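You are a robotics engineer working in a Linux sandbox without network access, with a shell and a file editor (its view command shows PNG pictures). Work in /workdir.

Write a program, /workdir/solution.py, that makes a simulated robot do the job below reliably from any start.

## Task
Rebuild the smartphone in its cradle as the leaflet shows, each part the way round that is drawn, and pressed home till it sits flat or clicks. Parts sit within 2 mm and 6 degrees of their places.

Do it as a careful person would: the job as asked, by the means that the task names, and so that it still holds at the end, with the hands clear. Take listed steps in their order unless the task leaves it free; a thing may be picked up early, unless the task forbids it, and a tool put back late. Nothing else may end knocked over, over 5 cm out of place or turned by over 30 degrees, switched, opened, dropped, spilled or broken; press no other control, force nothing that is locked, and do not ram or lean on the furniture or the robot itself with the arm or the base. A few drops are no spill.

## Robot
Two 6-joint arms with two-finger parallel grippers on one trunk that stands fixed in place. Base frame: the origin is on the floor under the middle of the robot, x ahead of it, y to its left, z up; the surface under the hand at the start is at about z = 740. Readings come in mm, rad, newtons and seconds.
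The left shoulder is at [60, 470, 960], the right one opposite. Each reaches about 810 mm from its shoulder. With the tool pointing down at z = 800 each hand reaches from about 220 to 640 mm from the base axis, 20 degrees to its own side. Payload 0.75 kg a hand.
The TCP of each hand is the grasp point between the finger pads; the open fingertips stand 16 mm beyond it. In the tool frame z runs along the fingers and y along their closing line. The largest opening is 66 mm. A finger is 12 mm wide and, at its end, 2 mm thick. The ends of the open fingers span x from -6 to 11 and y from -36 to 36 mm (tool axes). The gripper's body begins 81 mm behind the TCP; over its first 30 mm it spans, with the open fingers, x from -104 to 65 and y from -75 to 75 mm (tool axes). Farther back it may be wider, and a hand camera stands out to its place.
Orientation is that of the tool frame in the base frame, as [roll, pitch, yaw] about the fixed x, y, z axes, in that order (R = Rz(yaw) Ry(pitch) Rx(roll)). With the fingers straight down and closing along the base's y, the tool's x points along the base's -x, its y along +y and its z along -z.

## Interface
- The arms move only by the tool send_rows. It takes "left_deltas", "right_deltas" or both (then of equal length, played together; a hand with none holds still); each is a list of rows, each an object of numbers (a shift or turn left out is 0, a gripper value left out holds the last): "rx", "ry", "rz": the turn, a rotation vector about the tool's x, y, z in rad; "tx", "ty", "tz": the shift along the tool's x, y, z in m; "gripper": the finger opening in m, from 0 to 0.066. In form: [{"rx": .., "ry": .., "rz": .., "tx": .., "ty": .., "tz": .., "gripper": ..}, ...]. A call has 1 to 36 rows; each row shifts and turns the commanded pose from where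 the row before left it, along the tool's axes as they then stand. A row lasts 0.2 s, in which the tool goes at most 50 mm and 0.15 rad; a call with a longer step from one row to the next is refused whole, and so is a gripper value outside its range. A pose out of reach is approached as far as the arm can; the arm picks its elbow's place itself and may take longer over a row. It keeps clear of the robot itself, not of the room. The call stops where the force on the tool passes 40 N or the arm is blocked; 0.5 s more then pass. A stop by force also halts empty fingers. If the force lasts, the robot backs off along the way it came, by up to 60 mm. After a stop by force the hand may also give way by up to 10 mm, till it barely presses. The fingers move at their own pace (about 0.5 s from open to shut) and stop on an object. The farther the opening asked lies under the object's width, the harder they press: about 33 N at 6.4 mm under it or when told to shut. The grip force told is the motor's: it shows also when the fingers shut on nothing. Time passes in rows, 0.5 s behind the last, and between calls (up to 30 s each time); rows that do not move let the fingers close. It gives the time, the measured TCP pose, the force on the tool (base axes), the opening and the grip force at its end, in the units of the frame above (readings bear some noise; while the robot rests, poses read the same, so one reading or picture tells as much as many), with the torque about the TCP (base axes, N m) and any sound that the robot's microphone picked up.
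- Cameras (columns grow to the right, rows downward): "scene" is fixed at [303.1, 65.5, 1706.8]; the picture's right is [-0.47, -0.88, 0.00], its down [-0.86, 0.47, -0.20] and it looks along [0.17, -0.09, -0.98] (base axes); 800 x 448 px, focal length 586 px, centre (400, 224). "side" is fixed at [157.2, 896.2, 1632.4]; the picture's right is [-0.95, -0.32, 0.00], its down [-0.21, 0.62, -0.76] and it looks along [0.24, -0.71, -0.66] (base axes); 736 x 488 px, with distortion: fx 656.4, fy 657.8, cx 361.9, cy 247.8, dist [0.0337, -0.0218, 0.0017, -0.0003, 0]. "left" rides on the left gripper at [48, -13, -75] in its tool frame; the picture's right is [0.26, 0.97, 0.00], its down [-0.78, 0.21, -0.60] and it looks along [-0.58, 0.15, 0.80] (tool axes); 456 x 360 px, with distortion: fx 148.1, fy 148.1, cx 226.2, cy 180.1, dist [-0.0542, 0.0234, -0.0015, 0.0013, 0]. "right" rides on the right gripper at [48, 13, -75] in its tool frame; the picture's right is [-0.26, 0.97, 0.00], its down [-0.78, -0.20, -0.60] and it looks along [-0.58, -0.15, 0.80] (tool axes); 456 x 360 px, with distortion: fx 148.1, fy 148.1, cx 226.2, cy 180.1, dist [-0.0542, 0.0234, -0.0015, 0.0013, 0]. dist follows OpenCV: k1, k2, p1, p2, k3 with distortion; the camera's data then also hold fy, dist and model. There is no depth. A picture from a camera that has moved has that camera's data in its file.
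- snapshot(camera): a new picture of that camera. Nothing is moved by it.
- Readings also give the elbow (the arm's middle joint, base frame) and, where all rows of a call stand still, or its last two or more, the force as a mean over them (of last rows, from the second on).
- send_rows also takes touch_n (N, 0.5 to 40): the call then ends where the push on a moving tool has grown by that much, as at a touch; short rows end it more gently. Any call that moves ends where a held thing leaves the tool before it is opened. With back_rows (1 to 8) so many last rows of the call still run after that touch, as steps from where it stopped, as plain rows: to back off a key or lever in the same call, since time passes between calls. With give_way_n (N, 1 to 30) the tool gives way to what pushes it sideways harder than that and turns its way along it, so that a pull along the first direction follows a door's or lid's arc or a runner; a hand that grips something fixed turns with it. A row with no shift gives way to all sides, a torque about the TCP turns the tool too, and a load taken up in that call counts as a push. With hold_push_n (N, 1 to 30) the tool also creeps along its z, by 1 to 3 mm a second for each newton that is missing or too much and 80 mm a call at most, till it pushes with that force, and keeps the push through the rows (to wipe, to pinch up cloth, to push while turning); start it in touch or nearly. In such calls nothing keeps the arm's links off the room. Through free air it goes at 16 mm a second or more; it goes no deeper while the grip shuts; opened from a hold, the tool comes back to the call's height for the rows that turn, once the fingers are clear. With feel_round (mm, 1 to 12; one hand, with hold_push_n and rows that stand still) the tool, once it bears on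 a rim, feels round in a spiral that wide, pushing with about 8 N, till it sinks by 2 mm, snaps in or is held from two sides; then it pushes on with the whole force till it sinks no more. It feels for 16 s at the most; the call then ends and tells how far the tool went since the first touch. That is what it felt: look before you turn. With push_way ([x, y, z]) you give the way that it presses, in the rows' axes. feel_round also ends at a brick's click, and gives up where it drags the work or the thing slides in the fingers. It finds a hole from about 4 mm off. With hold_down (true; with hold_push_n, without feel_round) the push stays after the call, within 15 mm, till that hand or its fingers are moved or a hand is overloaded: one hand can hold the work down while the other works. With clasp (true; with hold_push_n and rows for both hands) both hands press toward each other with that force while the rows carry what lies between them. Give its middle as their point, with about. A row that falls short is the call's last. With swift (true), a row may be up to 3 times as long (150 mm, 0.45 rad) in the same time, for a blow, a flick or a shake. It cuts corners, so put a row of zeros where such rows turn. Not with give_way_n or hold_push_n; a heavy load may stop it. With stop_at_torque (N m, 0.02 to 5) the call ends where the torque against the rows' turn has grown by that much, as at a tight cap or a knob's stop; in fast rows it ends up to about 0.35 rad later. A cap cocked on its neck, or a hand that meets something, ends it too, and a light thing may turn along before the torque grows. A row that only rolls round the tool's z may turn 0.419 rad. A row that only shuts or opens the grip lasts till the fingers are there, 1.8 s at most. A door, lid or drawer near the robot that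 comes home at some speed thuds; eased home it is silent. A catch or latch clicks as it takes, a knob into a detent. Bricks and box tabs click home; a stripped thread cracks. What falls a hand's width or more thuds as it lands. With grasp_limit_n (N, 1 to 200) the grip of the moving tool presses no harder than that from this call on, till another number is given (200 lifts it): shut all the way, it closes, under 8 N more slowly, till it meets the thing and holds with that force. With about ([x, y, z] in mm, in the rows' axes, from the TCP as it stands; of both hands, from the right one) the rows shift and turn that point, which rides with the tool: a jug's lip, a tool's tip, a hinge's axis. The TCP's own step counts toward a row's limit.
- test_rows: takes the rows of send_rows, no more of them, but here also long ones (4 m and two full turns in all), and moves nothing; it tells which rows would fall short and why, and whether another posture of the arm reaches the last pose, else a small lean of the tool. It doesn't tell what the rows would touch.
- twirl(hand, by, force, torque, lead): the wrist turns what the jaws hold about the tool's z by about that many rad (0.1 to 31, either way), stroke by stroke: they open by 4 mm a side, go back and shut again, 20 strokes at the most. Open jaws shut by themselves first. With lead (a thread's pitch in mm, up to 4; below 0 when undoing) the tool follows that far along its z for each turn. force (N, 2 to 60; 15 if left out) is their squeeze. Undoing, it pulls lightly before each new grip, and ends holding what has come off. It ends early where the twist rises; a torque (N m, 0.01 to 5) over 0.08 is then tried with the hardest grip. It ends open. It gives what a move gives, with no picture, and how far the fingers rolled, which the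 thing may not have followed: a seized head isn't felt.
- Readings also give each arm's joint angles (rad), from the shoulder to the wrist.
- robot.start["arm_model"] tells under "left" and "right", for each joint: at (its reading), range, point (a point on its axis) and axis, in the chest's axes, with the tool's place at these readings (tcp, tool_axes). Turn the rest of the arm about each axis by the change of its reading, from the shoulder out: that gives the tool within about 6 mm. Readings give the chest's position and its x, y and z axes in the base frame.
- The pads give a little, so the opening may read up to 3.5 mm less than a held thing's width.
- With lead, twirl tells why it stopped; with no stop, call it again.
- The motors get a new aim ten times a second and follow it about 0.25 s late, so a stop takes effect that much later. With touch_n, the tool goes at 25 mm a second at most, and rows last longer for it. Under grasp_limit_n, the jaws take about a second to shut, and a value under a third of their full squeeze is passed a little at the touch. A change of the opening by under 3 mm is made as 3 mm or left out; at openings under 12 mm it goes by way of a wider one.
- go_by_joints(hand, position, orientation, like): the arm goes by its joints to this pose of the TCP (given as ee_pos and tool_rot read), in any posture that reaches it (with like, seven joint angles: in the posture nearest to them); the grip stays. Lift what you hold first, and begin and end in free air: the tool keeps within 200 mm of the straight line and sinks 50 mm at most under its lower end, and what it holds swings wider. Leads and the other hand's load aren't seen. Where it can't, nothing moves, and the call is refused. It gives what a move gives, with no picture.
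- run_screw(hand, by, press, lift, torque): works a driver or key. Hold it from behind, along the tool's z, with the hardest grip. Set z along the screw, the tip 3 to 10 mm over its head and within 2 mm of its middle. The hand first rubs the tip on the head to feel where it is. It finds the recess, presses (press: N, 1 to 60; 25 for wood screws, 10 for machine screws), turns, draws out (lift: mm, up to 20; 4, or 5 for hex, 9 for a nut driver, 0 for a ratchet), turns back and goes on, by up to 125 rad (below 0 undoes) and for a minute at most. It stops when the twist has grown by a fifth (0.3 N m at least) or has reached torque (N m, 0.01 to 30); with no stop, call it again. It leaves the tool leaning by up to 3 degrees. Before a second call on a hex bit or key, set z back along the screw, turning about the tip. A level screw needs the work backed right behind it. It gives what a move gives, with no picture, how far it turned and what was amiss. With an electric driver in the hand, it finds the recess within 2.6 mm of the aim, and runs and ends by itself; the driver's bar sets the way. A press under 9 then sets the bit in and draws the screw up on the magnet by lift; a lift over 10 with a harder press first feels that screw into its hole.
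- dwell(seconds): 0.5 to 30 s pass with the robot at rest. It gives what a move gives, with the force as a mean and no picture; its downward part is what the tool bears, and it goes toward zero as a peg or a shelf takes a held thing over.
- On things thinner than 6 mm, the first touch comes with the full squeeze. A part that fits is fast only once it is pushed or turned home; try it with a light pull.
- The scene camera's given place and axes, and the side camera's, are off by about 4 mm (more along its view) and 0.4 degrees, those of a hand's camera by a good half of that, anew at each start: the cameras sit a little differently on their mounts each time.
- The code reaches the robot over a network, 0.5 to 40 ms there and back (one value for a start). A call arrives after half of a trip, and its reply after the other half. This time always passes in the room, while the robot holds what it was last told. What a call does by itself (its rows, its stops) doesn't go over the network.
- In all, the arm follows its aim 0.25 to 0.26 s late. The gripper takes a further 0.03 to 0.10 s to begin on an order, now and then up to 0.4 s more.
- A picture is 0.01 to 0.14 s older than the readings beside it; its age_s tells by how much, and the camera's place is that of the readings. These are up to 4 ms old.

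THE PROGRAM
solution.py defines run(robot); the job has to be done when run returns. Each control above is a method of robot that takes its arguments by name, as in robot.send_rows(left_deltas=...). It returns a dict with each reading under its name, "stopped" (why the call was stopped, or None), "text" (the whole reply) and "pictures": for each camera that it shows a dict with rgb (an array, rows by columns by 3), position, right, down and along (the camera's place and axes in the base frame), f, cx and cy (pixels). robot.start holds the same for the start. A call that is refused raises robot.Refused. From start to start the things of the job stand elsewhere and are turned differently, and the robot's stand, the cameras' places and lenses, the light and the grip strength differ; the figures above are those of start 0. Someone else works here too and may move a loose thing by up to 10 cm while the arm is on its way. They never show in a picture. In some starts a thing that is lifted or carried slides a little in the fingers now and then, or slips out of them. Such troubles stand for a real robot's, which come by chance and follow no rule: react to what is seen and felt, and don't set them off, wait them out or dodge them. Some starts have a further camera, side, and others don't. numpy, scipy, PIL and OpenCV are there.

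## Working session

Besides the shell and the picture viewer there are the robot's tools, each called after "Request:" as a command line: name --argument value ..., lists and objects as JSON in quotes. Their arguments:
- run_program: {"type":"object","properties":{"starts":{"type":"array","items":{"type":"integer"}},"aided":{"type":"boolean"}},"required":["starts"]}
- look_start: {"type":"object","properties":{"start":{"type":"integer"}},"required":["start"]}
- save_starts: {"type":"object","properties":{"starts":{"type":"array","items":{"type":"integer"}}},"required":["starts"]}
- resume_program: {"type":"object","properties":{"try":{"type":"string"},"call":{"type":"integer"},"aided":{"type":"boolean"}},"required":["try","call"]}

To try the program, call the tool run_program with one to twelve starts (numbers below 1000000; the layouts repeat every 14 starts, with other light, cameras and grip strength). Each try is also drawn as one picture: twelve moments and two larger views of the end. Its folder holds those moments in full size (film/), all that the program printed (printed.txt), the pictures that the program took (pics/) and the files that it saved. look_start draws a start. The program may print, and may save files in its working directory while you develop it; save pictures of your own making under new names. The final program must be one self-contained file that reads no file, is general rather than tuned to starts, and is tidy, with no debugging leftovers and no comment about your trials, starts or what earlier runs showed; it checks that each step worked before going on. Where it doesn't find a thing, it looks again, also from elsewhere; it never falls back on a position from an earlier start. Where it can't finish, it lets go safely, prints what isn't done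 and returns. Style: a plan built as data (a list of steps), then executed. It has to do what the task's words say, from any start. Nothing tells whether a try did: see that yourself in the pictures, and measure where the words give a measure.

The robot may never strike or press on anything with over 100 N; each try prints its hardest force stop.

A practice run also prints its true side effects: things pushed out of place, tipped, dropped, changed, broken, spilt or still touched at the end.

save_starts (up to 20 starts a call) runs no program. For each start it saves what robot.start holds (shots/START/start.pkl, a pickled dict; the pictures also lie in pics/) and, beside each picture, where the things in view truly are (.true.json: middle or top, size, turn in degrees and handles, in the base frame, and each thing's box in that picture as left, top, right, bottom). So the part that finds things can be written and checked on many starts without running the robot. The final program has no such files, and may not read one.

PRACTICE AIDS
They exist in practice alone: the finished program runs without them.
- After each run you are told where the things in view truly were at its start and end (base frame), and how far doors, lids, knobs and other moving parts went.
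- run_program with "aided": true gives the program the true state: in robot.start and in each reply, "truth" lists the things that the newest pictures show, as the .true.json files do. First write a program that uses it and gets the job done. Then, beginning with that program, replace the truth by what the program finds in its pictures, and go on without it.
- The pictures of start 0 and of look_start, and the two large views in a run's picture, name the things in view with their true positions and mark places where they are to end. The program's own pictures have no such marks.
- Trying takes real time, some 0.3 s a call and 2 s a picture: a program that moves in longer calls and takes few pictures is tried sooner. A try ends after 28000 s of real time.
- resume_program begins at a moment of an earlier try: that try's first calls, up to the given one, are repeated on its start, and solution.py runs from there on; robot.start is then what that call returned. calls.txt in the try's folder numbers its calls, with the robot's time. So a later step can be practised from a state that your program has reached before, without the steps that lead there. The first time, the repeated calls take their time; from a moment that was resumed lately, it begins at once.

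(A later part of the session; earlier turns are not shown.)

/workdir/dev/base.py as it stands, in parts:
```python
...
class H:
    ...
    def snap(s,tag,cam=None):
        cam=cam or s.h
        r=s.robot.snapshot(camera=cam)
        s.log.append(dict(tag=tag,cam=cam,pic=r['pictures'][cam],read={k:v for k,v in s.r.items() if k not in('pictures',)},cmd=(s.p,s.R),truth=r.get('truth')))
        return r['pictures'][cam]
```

Request:
run_program --starts '[14]' --aided true

```text
start 14: the program ran to its end; ended at 103 s after 110 calls; force stops 0; side effects: none; picture: runs/004_start14/film.png
truly, at the start (base frame, mm): screen frame middle [553.0, 212.0, 756.0], turned -92.0 degrees; earpiece middle [559.0, -226.0, 755.0], turned -86.0 degrees; loudspeaker middle [496.0, -106.0, 756.0], turned -86.0 degrees; vibration unit middle [504.0, -230.0, 756.0], turned -86.0 degrees; main board middle [416.0, 217.0, 755.0], turned -92.0 degrees; flat battery pack middle [420.0, 307.0, 756.0], turned -92.0 degrees; main camera middle [551.0, -102.0, 756.0], turned -86.0 degrees; wide camera middle [555.0, -164.0, 756.0], turned -86.0 degrees; charging socket block middle [500.0, -168.0, 756.0], turned -86.0 degrees; chip shield middle [443.0, -137.0, 754.0], turned -86.0 degrees; card reader middle [447.0, -207.0, 754.0], turned -86.0 degrees; board cover middle [385.0, -131.0, 754.0], turned -86.0 degrees; speaker cover middle [391.0, -220.0, 754.0], turned -86.0 degrees; back cover middle [399.0, 62.0, 744.0], turned 5.0 degrees; module mat middle [470.0, -170.0, 746.0], turned -86.0 degrees; wide plug middle [355.0, -458.0, 744.0], turned -90.0 degrees
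truly, at the end (base frame, mm): screen frame middle [553.0, 212.0, 756.0], turned -92.0 degrees; earpiece middle [559.0, -226.0, 755.0], turned -86.0 degrees; loudspeaker middle [496.0, -106.0, 756.0], turned -86.0 degrees; vibration unit middle [504.0, -230.0, 756.0], turned -86.0 degrees; main board middle [416.0, 217.0, 755.0], turned -92.0 degrees; flat battery pack middle [420.0, 307.0, 756.0], turned -92.0 degrees; main camera middle [551.0, -102.0, 756.0], turned -86.0 degrees; wide camera middle [555.0, -164.0, 756.0], turned -86.0 degrees; charging socket block middle [500.0, -168.0, 756.0], turned -86.0 degrees; chip shield middle [443.0, -137.0, 754.0], turned -86.0 degrees; card reader middle [447.0, -207.0, 754.0], turned -86.0 degrees; board cover middle [385.0, -131.0, 754.0], turned -86.0 degrees; speaker cover middle [391.0, -220.0, 754.0], turned -86.0 degrees; back cover middle [394.0, 62.0, 744.0], turned 1.0 degrees; wide plug middle [355.0, -458.0, 744.0], turned -90.0 degrees; wide parts mat middle [503.0, 259.0, 746.0], turned -92.0 degrees
75.] [-88.   11.7 -12.5] [-0.45  0.28  0.08] [3.7, -4.4, 0.0] None
go left 59.2 [660. 200. 840.] [-88.4   9.  -18.2] [-0.05  0.97 -0.17] [7.2, -4.8, -4.8] None
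go left 61.8 [450. 250. 950.] [-90.1  11.8 -16.8] [-0.09  1.03  0.02] [-1.2, 0.0, -4.0] None
go right 63.7 [ 480. -170.  900.] [-3.3  2.1  2.1] [-0.21  0.4  -0.21] [-8.5, -5.7, -0.2] None
go right 65.0 [ 480. -170.  830.] [0.6 3.2 5.2] [ 0.32 -0.29 -0.09] [0.4, 0.4, 2.5] None
go right 66.3 [ 430. -140.  795.] [ 0.8 -0.6  0.2] [-0.21  0.11 -0.03] [3.7, 3.9, 0.0] None
go right 67.7 [ 430. -210.  795.] [-1.4  0.5 -6.5] [-0.55  0.69 -0.32] [6.0, 5.5, -4.1] None
go right 69.0 [ 490. -170.  795.] [-2.6  1.7  2.2] [-0.21  0.23  0.02] [-8.2, -5.5, 1.2] None
go right 70.3 [ 540. -130.  795.] [1.4 0.2 1.1] [-0.32  0.29 -0.09] [-12.7, -10.8, 1.1] None
go right 71.6 [ 540. -200.  795.] [-0.2 -1.  -9.4] [-0.6   1.15 -0.49] [11.4, 6.9, -2.7] None
go right 73.4 [ 585. -130.  795.] [-0.1 -1.8  1.2] [-0.34  0.48  0.16] [-9.1, -7.3, 1.8] None
go right 74.7 [ 585. -200.  795.] [ -0.9  -1.6 -11.4] [-0.45  1.11 -0.29] [10.5, 5.5, -3.7] None
go right 76.2 [ 530. -130.  795.] [-1.  -2.8 -9.9] [-1.03  1.1   0.14] [0.5, 2.0, -3.5] None
go right 77.5 [ 530. -200.  795.] [ 0.6  0.8 -7. ] [-0.45  0.88 -0.3 ] [6.7, 5.7, -3.6] None
go right 78.9 [ 475. -170.  795.] [ 1.8 -0.4 -8.3] [-0.71  0.59  0.05] [7.1, 5.4, -4.1] None
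go right 80.2 [ 420. -140.  795.] [ 0.8 -1.3 -6.8] [-0.76  0.3   0.14] [5.0, 6.0, -4.4] None
go right 81.5 [ 420. -210.  795.] [ 1.1  0.  -3.2] [-0.45  0.31 -0.12] [3.9, 4.9, -4.0] None
go right 85.2 [ 470. -150.  795.] [-2.5  2.3  1.4] [-0.08  0.08  0.03] [-6.1, -3.8, 1.6] None
go right 86.5 [ 530. -150.  795.] [-2.   2.   0.1] [-0.13  0.08  0.31] [-7.9, -3.7, 1.8] None
go right 90.3 [ 500. -100.  900.] [ 2.  -2.7  0.9] [0.03 0.   0.09] [-11.6, -10.9, -2.1] None
go right 92.8 [690. -90. 900.] [-1.7  1.8 -1.6] [-0.05  0.51  0.3 ] [-8.4, -7.4, 2.3] None
go right 93.5 [690.  10. 900.] [ -1.5 -98.4  -1.2] [0.05 0.51 0.11] [-8.2, -5.5, 1.7] None
go right 95.2 [720. -90. 975.] [  1.2 -97.7 -18.4] [-0.29  1.6  -0.19] [15.5, 9.9, -1.9] None
go right 96.3 [720.  10. 975.] [  -2.5 -154.6   -2.6] [0.15 0.57 0.01] [-3.0, -0.8, 2.0] None
go right 98.4 [660. -90. 840.] [  -5.1 -154.4  -12.9] [-0.19  1.2   0.12] [7.1, 4.5, -5.3] None
go right 99.9 [660.  10. 840.] [  -4.  -156.6   -0.9] [ 0.22  0.4  -0.07] [-8.7, -7.5, 2.5] None
go right 102.9 [ 400. -250.  950.] [   0.  -156.2   -5.4] [0.61 0.23 0.32] [6.2, 2.1, 0.0] None
```

```bash
cd /workdir; head -33 runs/004_start14/printed.txt | cut -c1-130; cat > tmp/v.py <<'E'
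import pickle,sys,cv2,numpy as np
def view(log,idx,out,scale=2,cols=2,crop=(0,0,456,360)):
    ims=[]
    for i in idx:
        im=log[i]['pic']['rgb'][crop[1]:crop[3],crop[0]:crop[2],::-1]
        im=cv2.resize(im[::-1,::-1],None,fx=scale,fy=scale,interpolation=cv2.INTER_CUBIC)
        cv2.putText(im,f"{i} {log[i]['tag']}",(3,14),0,0.5,(0,255,255),1)
        ims.append(im)
    while len(ims)%cols: ims.append(ims[0]*0)
    cv2.imwrite(out,np.vstack([np.hstack(ims[i:i+cols]) for i in range(0,len(ims),cols)]))
if __name__=='__main__':
    log=pickle.load(open(sys.argv[1],'rb'))
    view(log,eval(sys.argv[2]),'tmp/a.png',float(sys.argv[3]),int(sys.argv[4]),eval(sys.argv[5]) if len(sys.argv)>5 else (0,0,456,360))
E
python3 tmp/v.py runs/004_start14/log.pkl "[1,3,4,6,7,8]" 2.5 2 "(80,0,400,200)"
```

```text
go left 2.8 [520. 212. 880.] [-3.   0.5  0.4] [-0.38  0.52 -0.03] [-4.6, 2.5, 0.1] None
go left 4.3 [540. 212. 800.] [-4.7 -4.   0.8] [-0.38  0.69 -0.2 ] [-8.2, 3.5, 1.7] None
go left 5.6 [580. 212. 795.] [-3.  -2.1 -0.7] [-0.49  0.57 -0.09] [-12.4, 6.0, 0.7] None
go left 7.7 [560. 212. 795.] [ -3.1  -0.2 -10.4] [0.19 1.76 0.37] [8.0, -4.0, -3.2] None
go left 9.7 [610. 212. 795.] [-1.6  1.4 -1.4] [-0.33  0.61  0.31] [-4.9, 3.9, 2.1] None
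go left 13.4 [553. 190. 795.] [-0.7  0.2  0.8] [-0.4   0.66  0.58] [-10.7, 6.2, 0.8] None
go left 15.2 [553. 170. 795.] [ -5.3  -4.1 -11.6] [-0.11  1.64 -0.07] [9.5, -4.0, -3.3] None
go left 16.3 [590. 170. 795.] [-3.  -4.  -1.6] [-0.5   0.6  -0.39] [-12.3, 4.3, 0.9] None
go left 17.6 [510. 170. 795.] [-4.8 -0.2 -9.5] [ 0.07  1.38 -0.06] [9.6, -4.6, -2.9] None
go left 21.4 [460. 217. 795.] [-2.8  0.6 -4.6] [-0.21  1.09  0.09] [-2.3, 2.5, -1.2] None
go left 23.3 [450. 217. 795.] [-0.3  0.  -5.7] [-0.09  0.88  0.28] [5.4, -3.9, -4.0] None
go left 25.0 [460. 307. 795.] [-4.4 -4.6 -0.4] [-0.78  0.46  0.21] [-5.7, 1.2, 1.5] None
go left 26.4 [460. 300. 850.] [-4.7  1.4 -9.9] [-0.38  1.72  0.21] [0.6, 1.4, -4.0] None
go left 28.7 [440.  62. 795.] [-1.8  0.6 -0.3] [-0.32  0.52 -0.09] [-7.9, 8.6, 1.3] None
go left 30.0 [440.  62. 840.] [ -3.2   2.7 -14.1] [ 1.01  1.49 -0.1 ] [-0.7, 1.1, -4.0] None
go left 31.0 [540.  43. 860.] [-54.4   9.7 -16.6] [0.49 0.98 0.32] [-2.2, 0.4, 0.3] None
go left 32.3 [530.  43. 805.] [-52.8   9.7  -9.8] [-0.09  0.52 -0.09] [-11.2, 11.0, 1.4] None
go left 33.0 [580.  43. 805.] [-90.5   7.9 -14.9] [0.43 1.03 0.02] [-5.1, 5.7, 0.5] None
go left 34.8 [530.  43. 805.] [-91.9  18.6 -26.9] [ 1.66  1.38 -0.03] [2.2, -1.4, -2.9] None
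go left 36.1 [610.  43. 805.] [-86.9  11.  -10.4] [-0.18  0.49  0.16] [-7.9, 8.2, 2.1] None
go left 39.9 [546.  10. 805.] [-83.3  10.   -7.1] [-0.52 -0.09  0.41] [2.6, -2.6, 0.7] None
go left 41.6 [490.   0. 805.] [-93.   16.1 -26. ] [ 1.1   1.55 -0.17] [0.9, 0.8, -3.6] None
go left 43.1 [600.   0. 805.] [-89.5   9.8 -10.2] [-0.38  0.45 -0.43] [-11.9, 9.6, 1.9] None
go left 46.8 [500. 100. 900.] [-84.9  13.5 -19.5] [ 0.32  0.92 -0.09] [6.2, -4.1, -2.1] None
go left 49.4 [690. 210. 900.] [-86.8   7.   -7.8] [-0.87 -0.13 -0.13] [0.7, -0.3, 3.2] None
go left 50.9 [690. 110. 900.] [-87.8  12.7 -12.7] [-0.52  0.45  0.05] [-6.6, 5.9, 2.1] None
go left 52.2 [690.  30. 900.] [-88.7  10.  -12.1] [-0.35  0.51 -0.12] [-9.4, 10.3, 0.2] None
go left 54.1 [720. 210. 975.] [-86.1  11.9 -24.9] [-0.29  1.2   0.32] [8.0, -5.9, -2.8] None
go left 55.6 [720. 110. 975.] [-89.   12.1 -13.7] [-0.45  0.57  0.2 ] [-8.0, 6.6, -1.6] None
go left 57.0 [720.  30. 975.] [-88.   11.7 -12.5] [-0.45  0.28  0.08] [3.7, -4.4, 0.0] None
go left 59.2 [660. 200. 840.] [-88.4   9.  -18.2] [-0.05  0.97 -0.17] [7.2, -4.8, -4.8] None
go left 61.8 [450. 250. 950.] [-90.1  11.8 -16.8] [-0.09  1.03  0.02] [-1.2, 0.0, -4.0] None
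go right 63.7 [ 480. -170.  900.] [-3.3  2.1  2.1] [-0.21  0.4  -0.21] [-8.5, -5.7, -0.2] None
```

View /workdir/tmp/a.png

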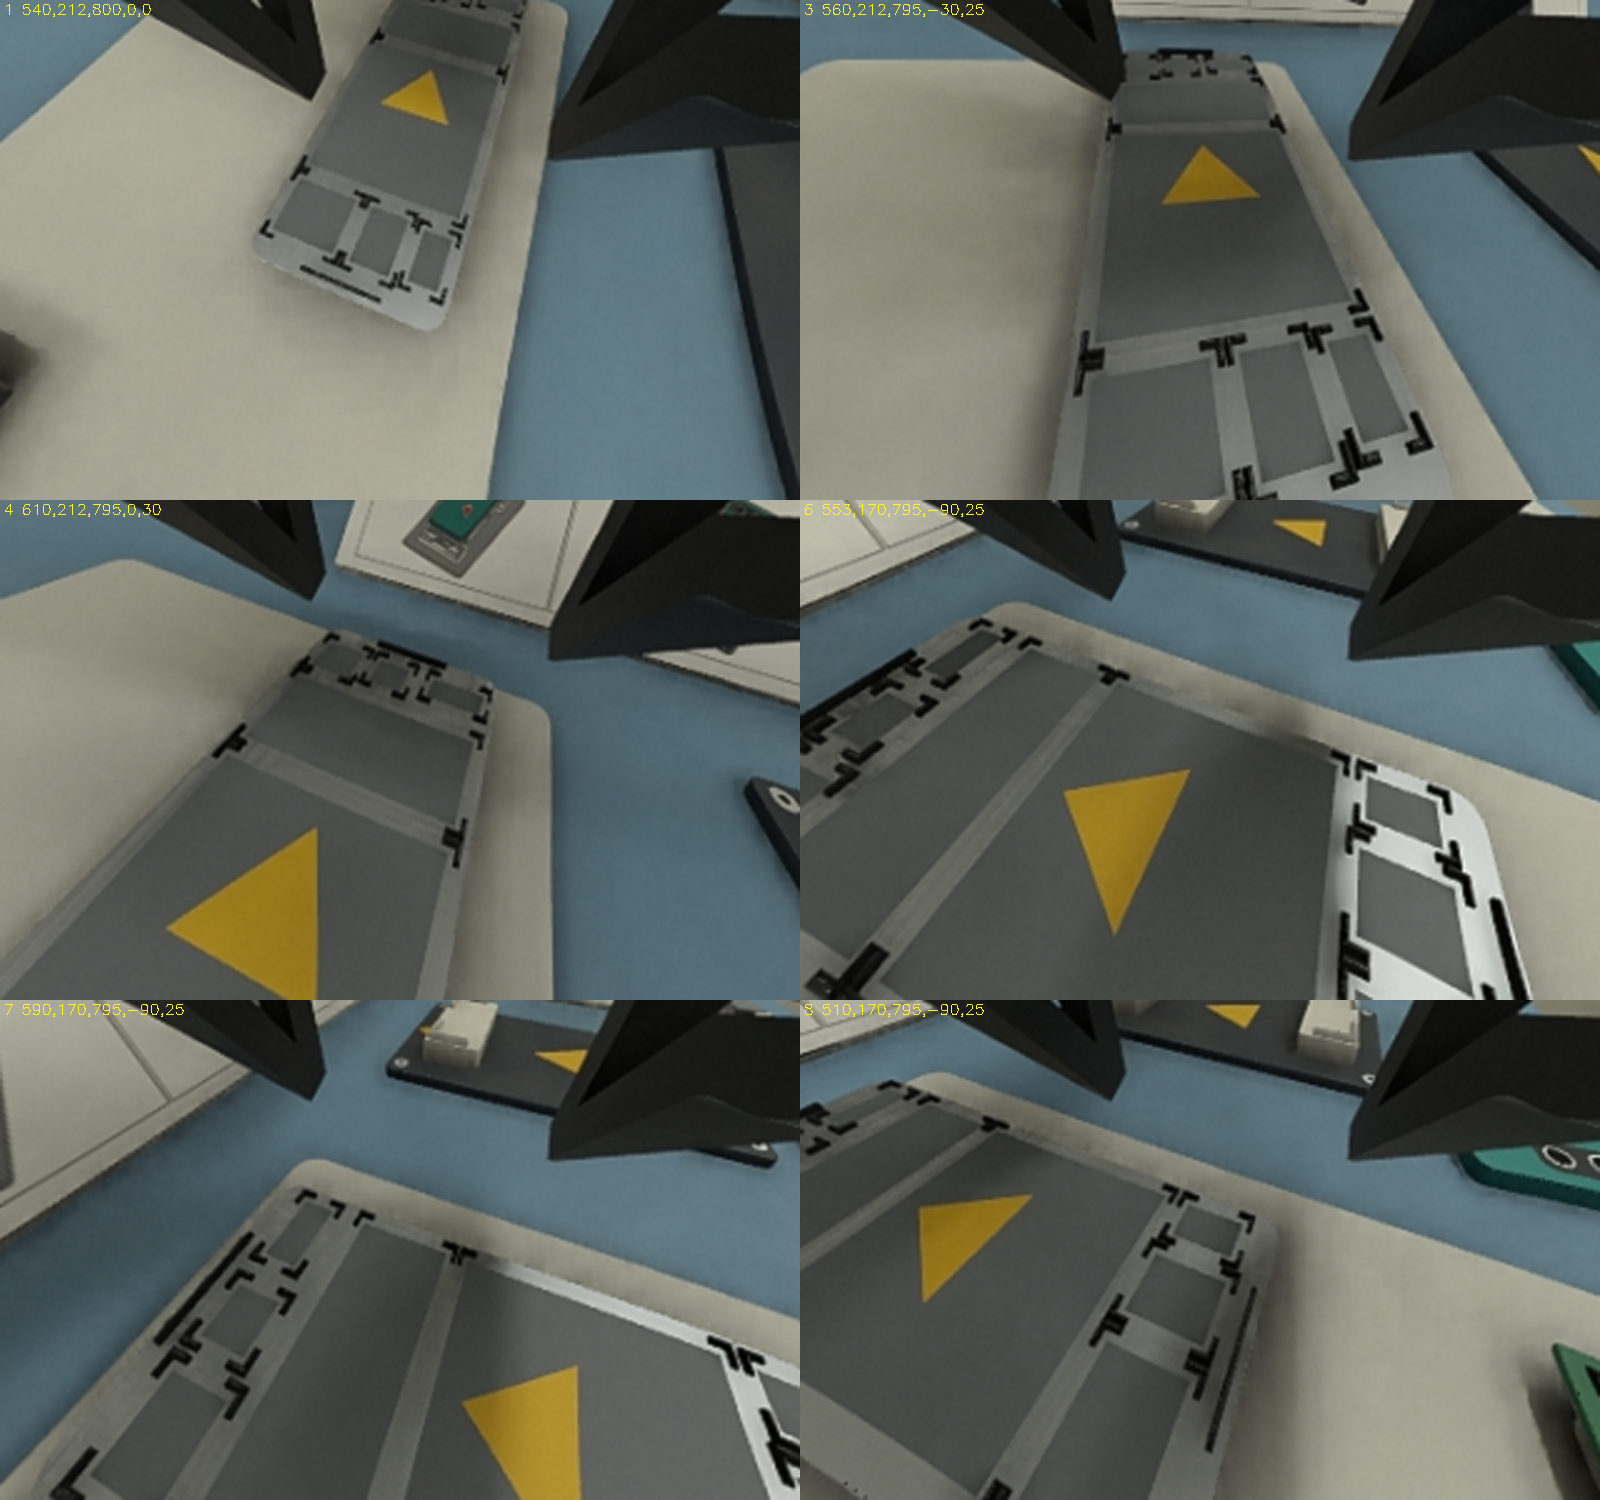

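```bash
cd /workdir; cat > dev/cam.py <<'E'
import numpy as np, cv2
def camR(p): return np.array([p['right'],p['down'],p['along']],float).T
def project(p,X,C=None,R=None):
    R=camR(p) if R is None else R
    C=np.array(p['position']) if C is None else C
    Y=(np.asarray(X,float)-C)@R
    x,y=Y[...,0]/Y[...,2],Y[...,1]/Y[...,2]
    if 'dist' in p:
        k1,k2,p1,p2,k3=p['dist']; r2=x*x+y*y; g=1+k1*r2+k2*r2*r2
        x,y=x*g+2*p1*x*y+p2*(r2+2*x*x), y*g+p1*(r2+2*y*y)+2*p2*x*y
    return np.stack([p['f']*x+p['cx'],p.get('fy',p['f'])*y+p['cy']],-1),Y[...,2]
def ortho(p,z,x0,x1,y0,y1,res=1.0,C=None,R=None):
    # up = +x, left = +y
    xs=np.arange(x1,x0,-res); ys=np.arange(y1,y0,-res)
    X=np.stack([xs[:,None]+0*ys,0*xs[:,None]+ys,np.full((len(xs),len(ys)),z)],-1)
    uv,d=project(p,X,C,R); uv[d<=0]=-100
    return cv2.remap(p['rgb'],uv[...,0].astype(np.float32),uv[...,1].astype(np.float32),cv2.INTER_CUBIC)
E
python3 - <<'E'
import sys; sys.path.insert(0,'dev')
from cam import *
import pickle
ims=[]
for s in range(14):
    d=pickle.load(open(f'shots/{s}/start.pkl','rb'))
    o=ortho(d['pictures']['side'],746,300,750,-400,500,2.0)[:,:,::-1].copy()
    cv2.putText(o,str(s),(3,14),0,0.5,(0,255,255),1)
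    for sy in (470,-470):
        cv2.circle(o,(int((500-sy)/2),int((750-60)/2)),302,(0,0,255),1)
    ims.append(o)
    o=ortho(d['pictures']['side'],746,420,660,-120,140,0.5).astype(float)
    m=((o[...,0]-o[...,2])>0.45*o[...,0])&(o[...,0]>80)&(o[...,1]>0.6*o[...,0])
    n,lab,st,ce=cv2.connectedComponentsWithStats(m.astype(np.uint8))
    print(s,[(round(660-ce[i][1]*.5),round(140-ce[i][0]*.5),st[i][4]//4) for i in range(1,n) if st[i][4]>100])
ims+= [ims[0]*0]*2
cv2.imwrite('tmp/a.png',np.vstack([np.hstack(ims[i:i+4]) for i in range(0,16,4)]))
E
```

```text
0 [(557, -109, np.int32(43)), (539, 44, np.int32(624))]
1 [(626, 42, np.int32(36)), (599, -114, np.int32(43)), (540, 42, np.int32(648))]
2 [(558, 93, np.int32(271)), (541, -53, np.int32(711)), (432, 136, np.int32(97))]
3 [(619, 46, np.int32(110)), (536, 46, np.int32(693))]
4 [(577, 131, np.int32(309)), (539, -13, np.int32(698))]
5 [(535, -47, np.int32(682))]
6 [(535, 45, np.int32(677))]
7 [(624, 42, np.int32(48)), (537, 42, np.int32(754))]
8 [(625, -47, np.int32(26)), (537, -47, np.int32(688))]
9 [(582, -51, np.int32(169)), (538, 87, np.int32(649)), (472, -86, np.int32(455))]
10 [(560, -70, np.int32(68)), (540, 44, np.int32(624)), (448, -84, np.int32(357))]
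11 [(601, -108, np.int32(51)), (548, 48, np.int32(104))]
12 [(582, -114, np.int32(94)), (544, 40, np.int32(644)), (467, -112, np.int32(292))]
13 [(568, -115, np.int32(48))]
```

View /workdir/tmp/a.png

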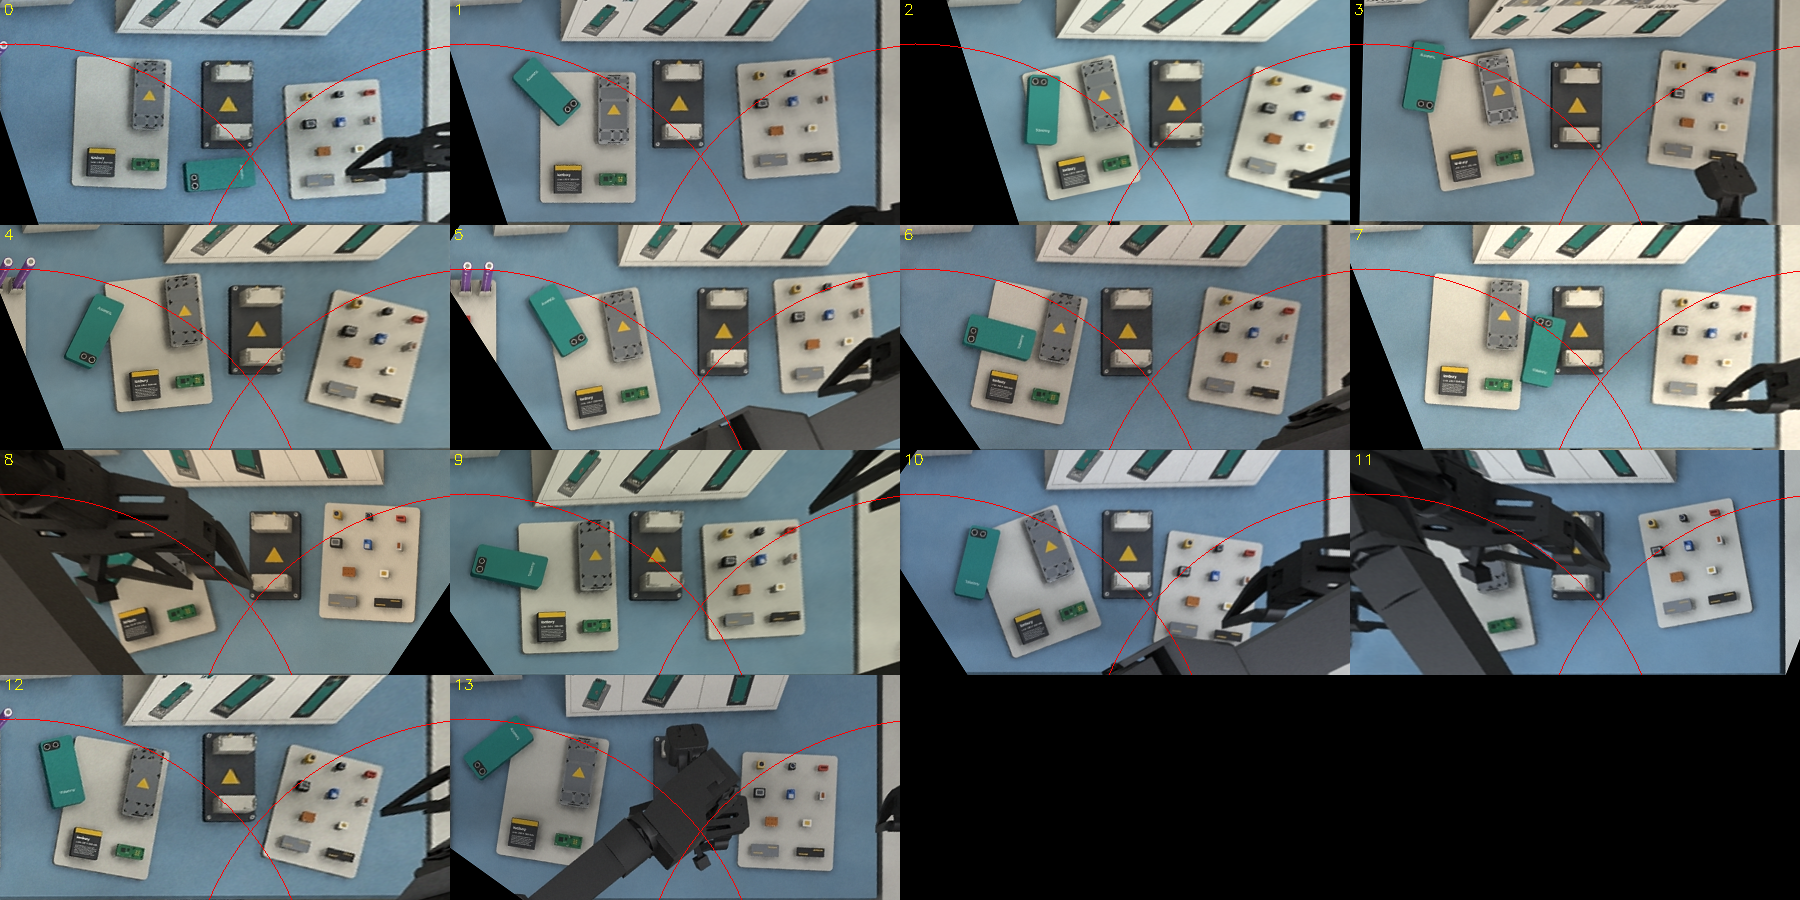

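```bash
cd /workdir; python3 tmp/v.py runs/004_start14/log.pkl "[10,11,13,19,22,20]" 2.5 2 "(80,0,400,200)"; cp tmp/a.png tmp/b.png;  python3 tmp/v.py runs/004_start14/log.pkl "[37,38,39,40,41,42,43,44]" 2.2 2 "(30,0,420,190)"
```

```text
(no output)
```

View /workdir/tmp/b.png

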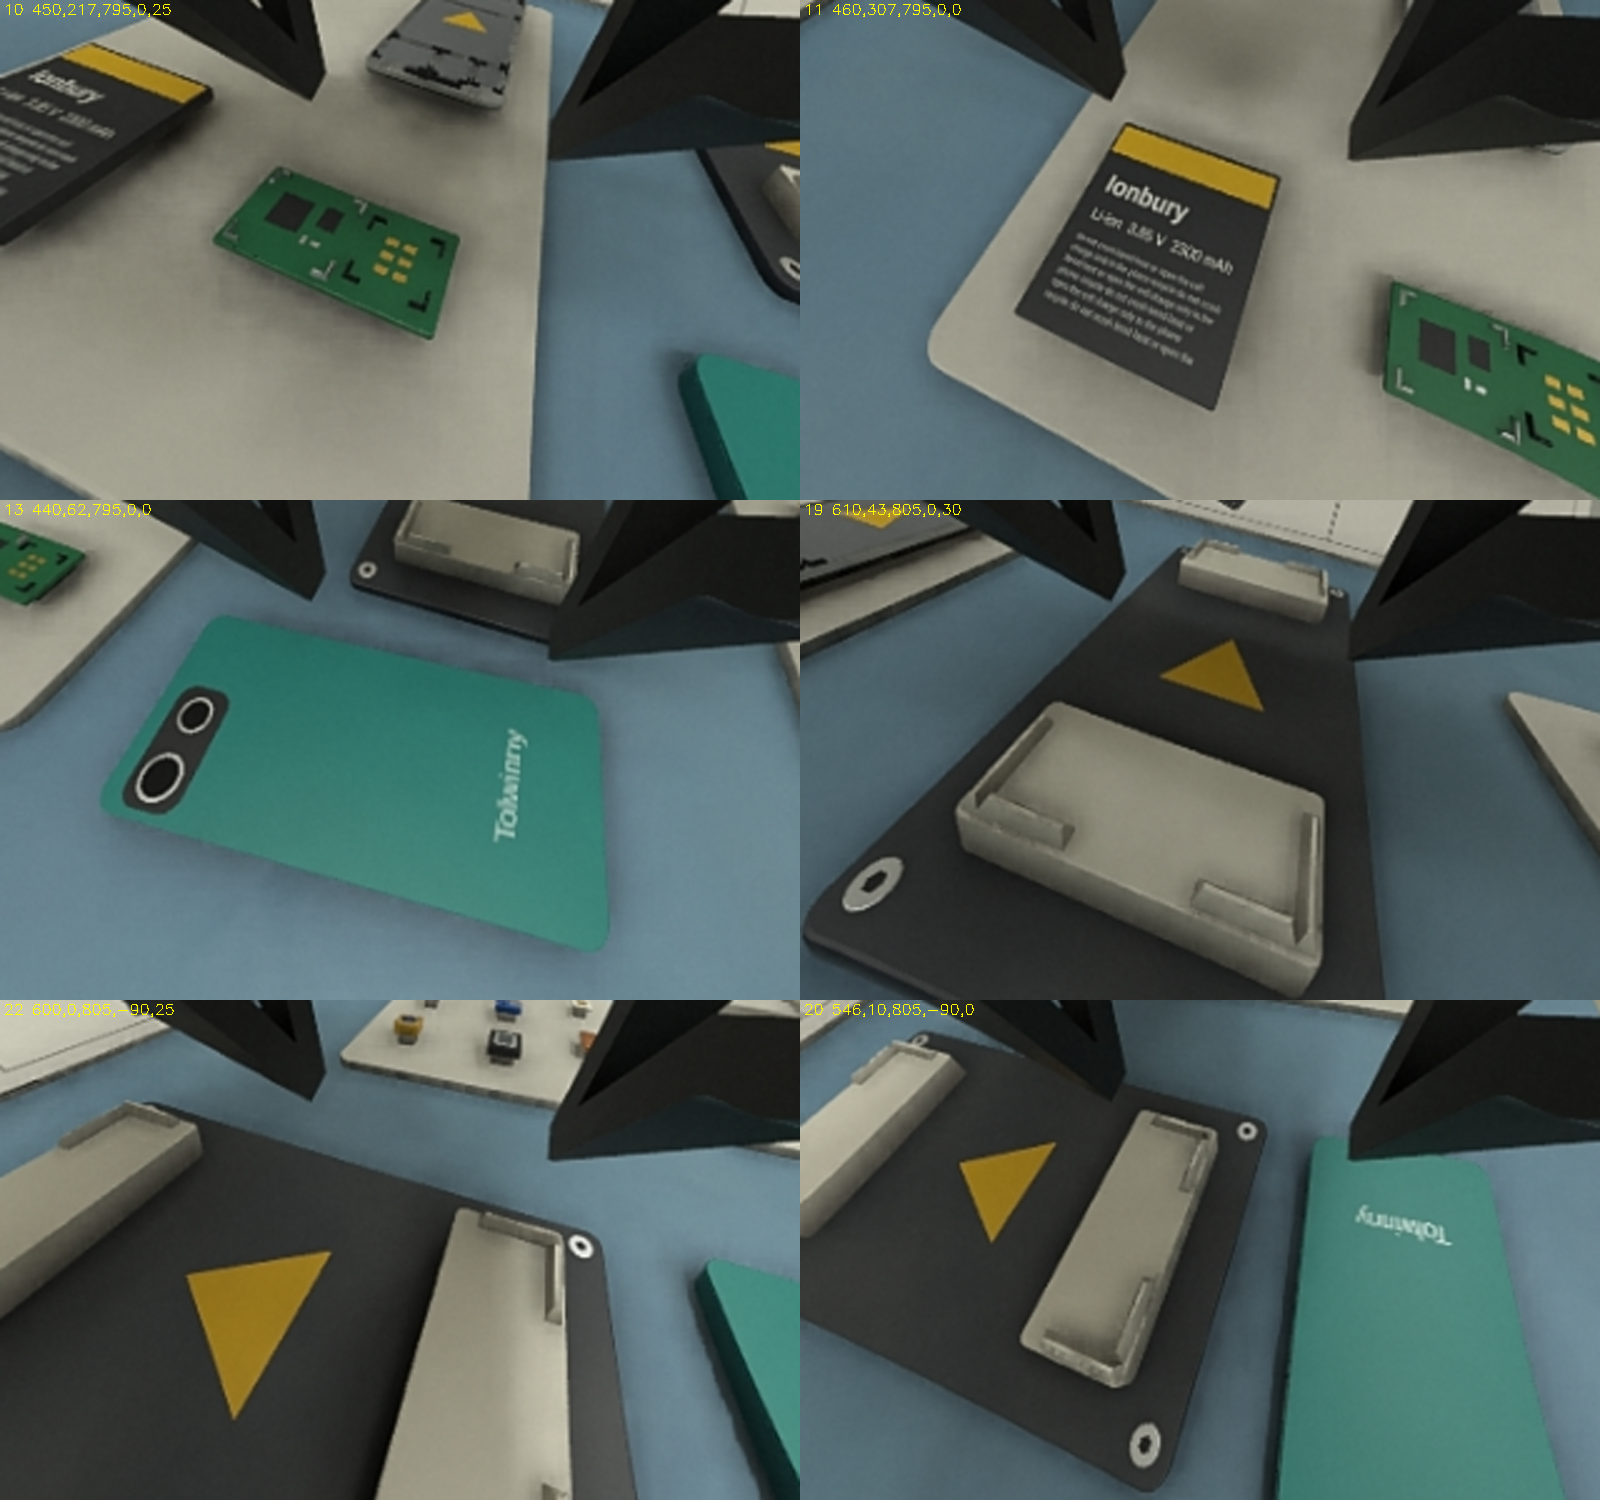

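View /workdir/tmp/a.png

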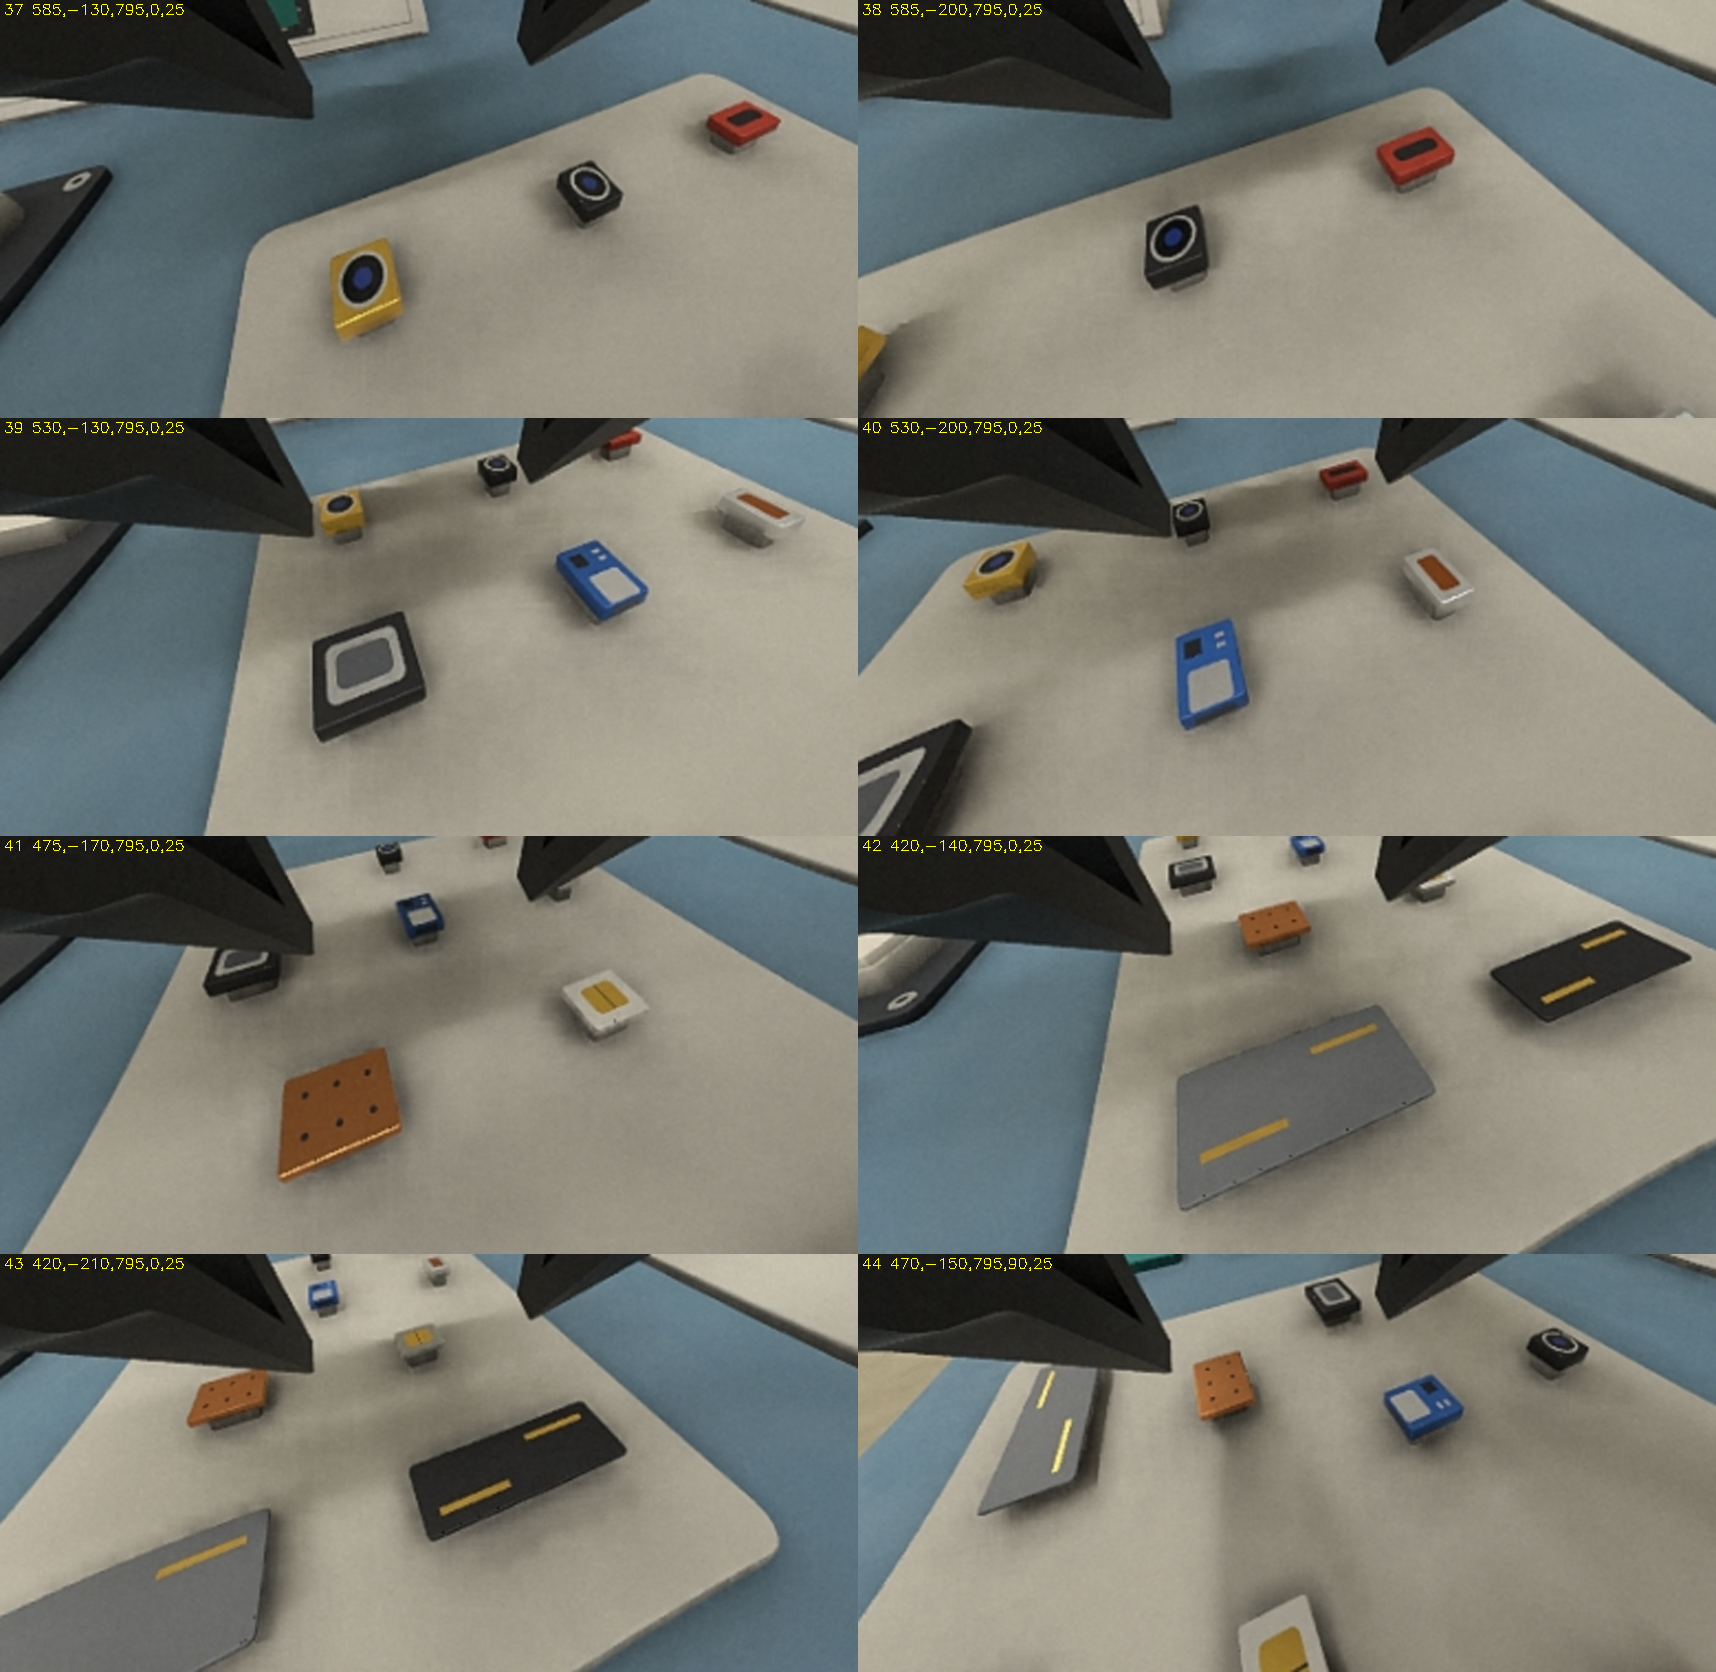

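```bash
cd /workdir; python3 tmp/v.py runs/004_start14/log.pkl "[47,49,48,50]" 2.0 2 "(0,0,456,260)"
```

```text
(no output)
```

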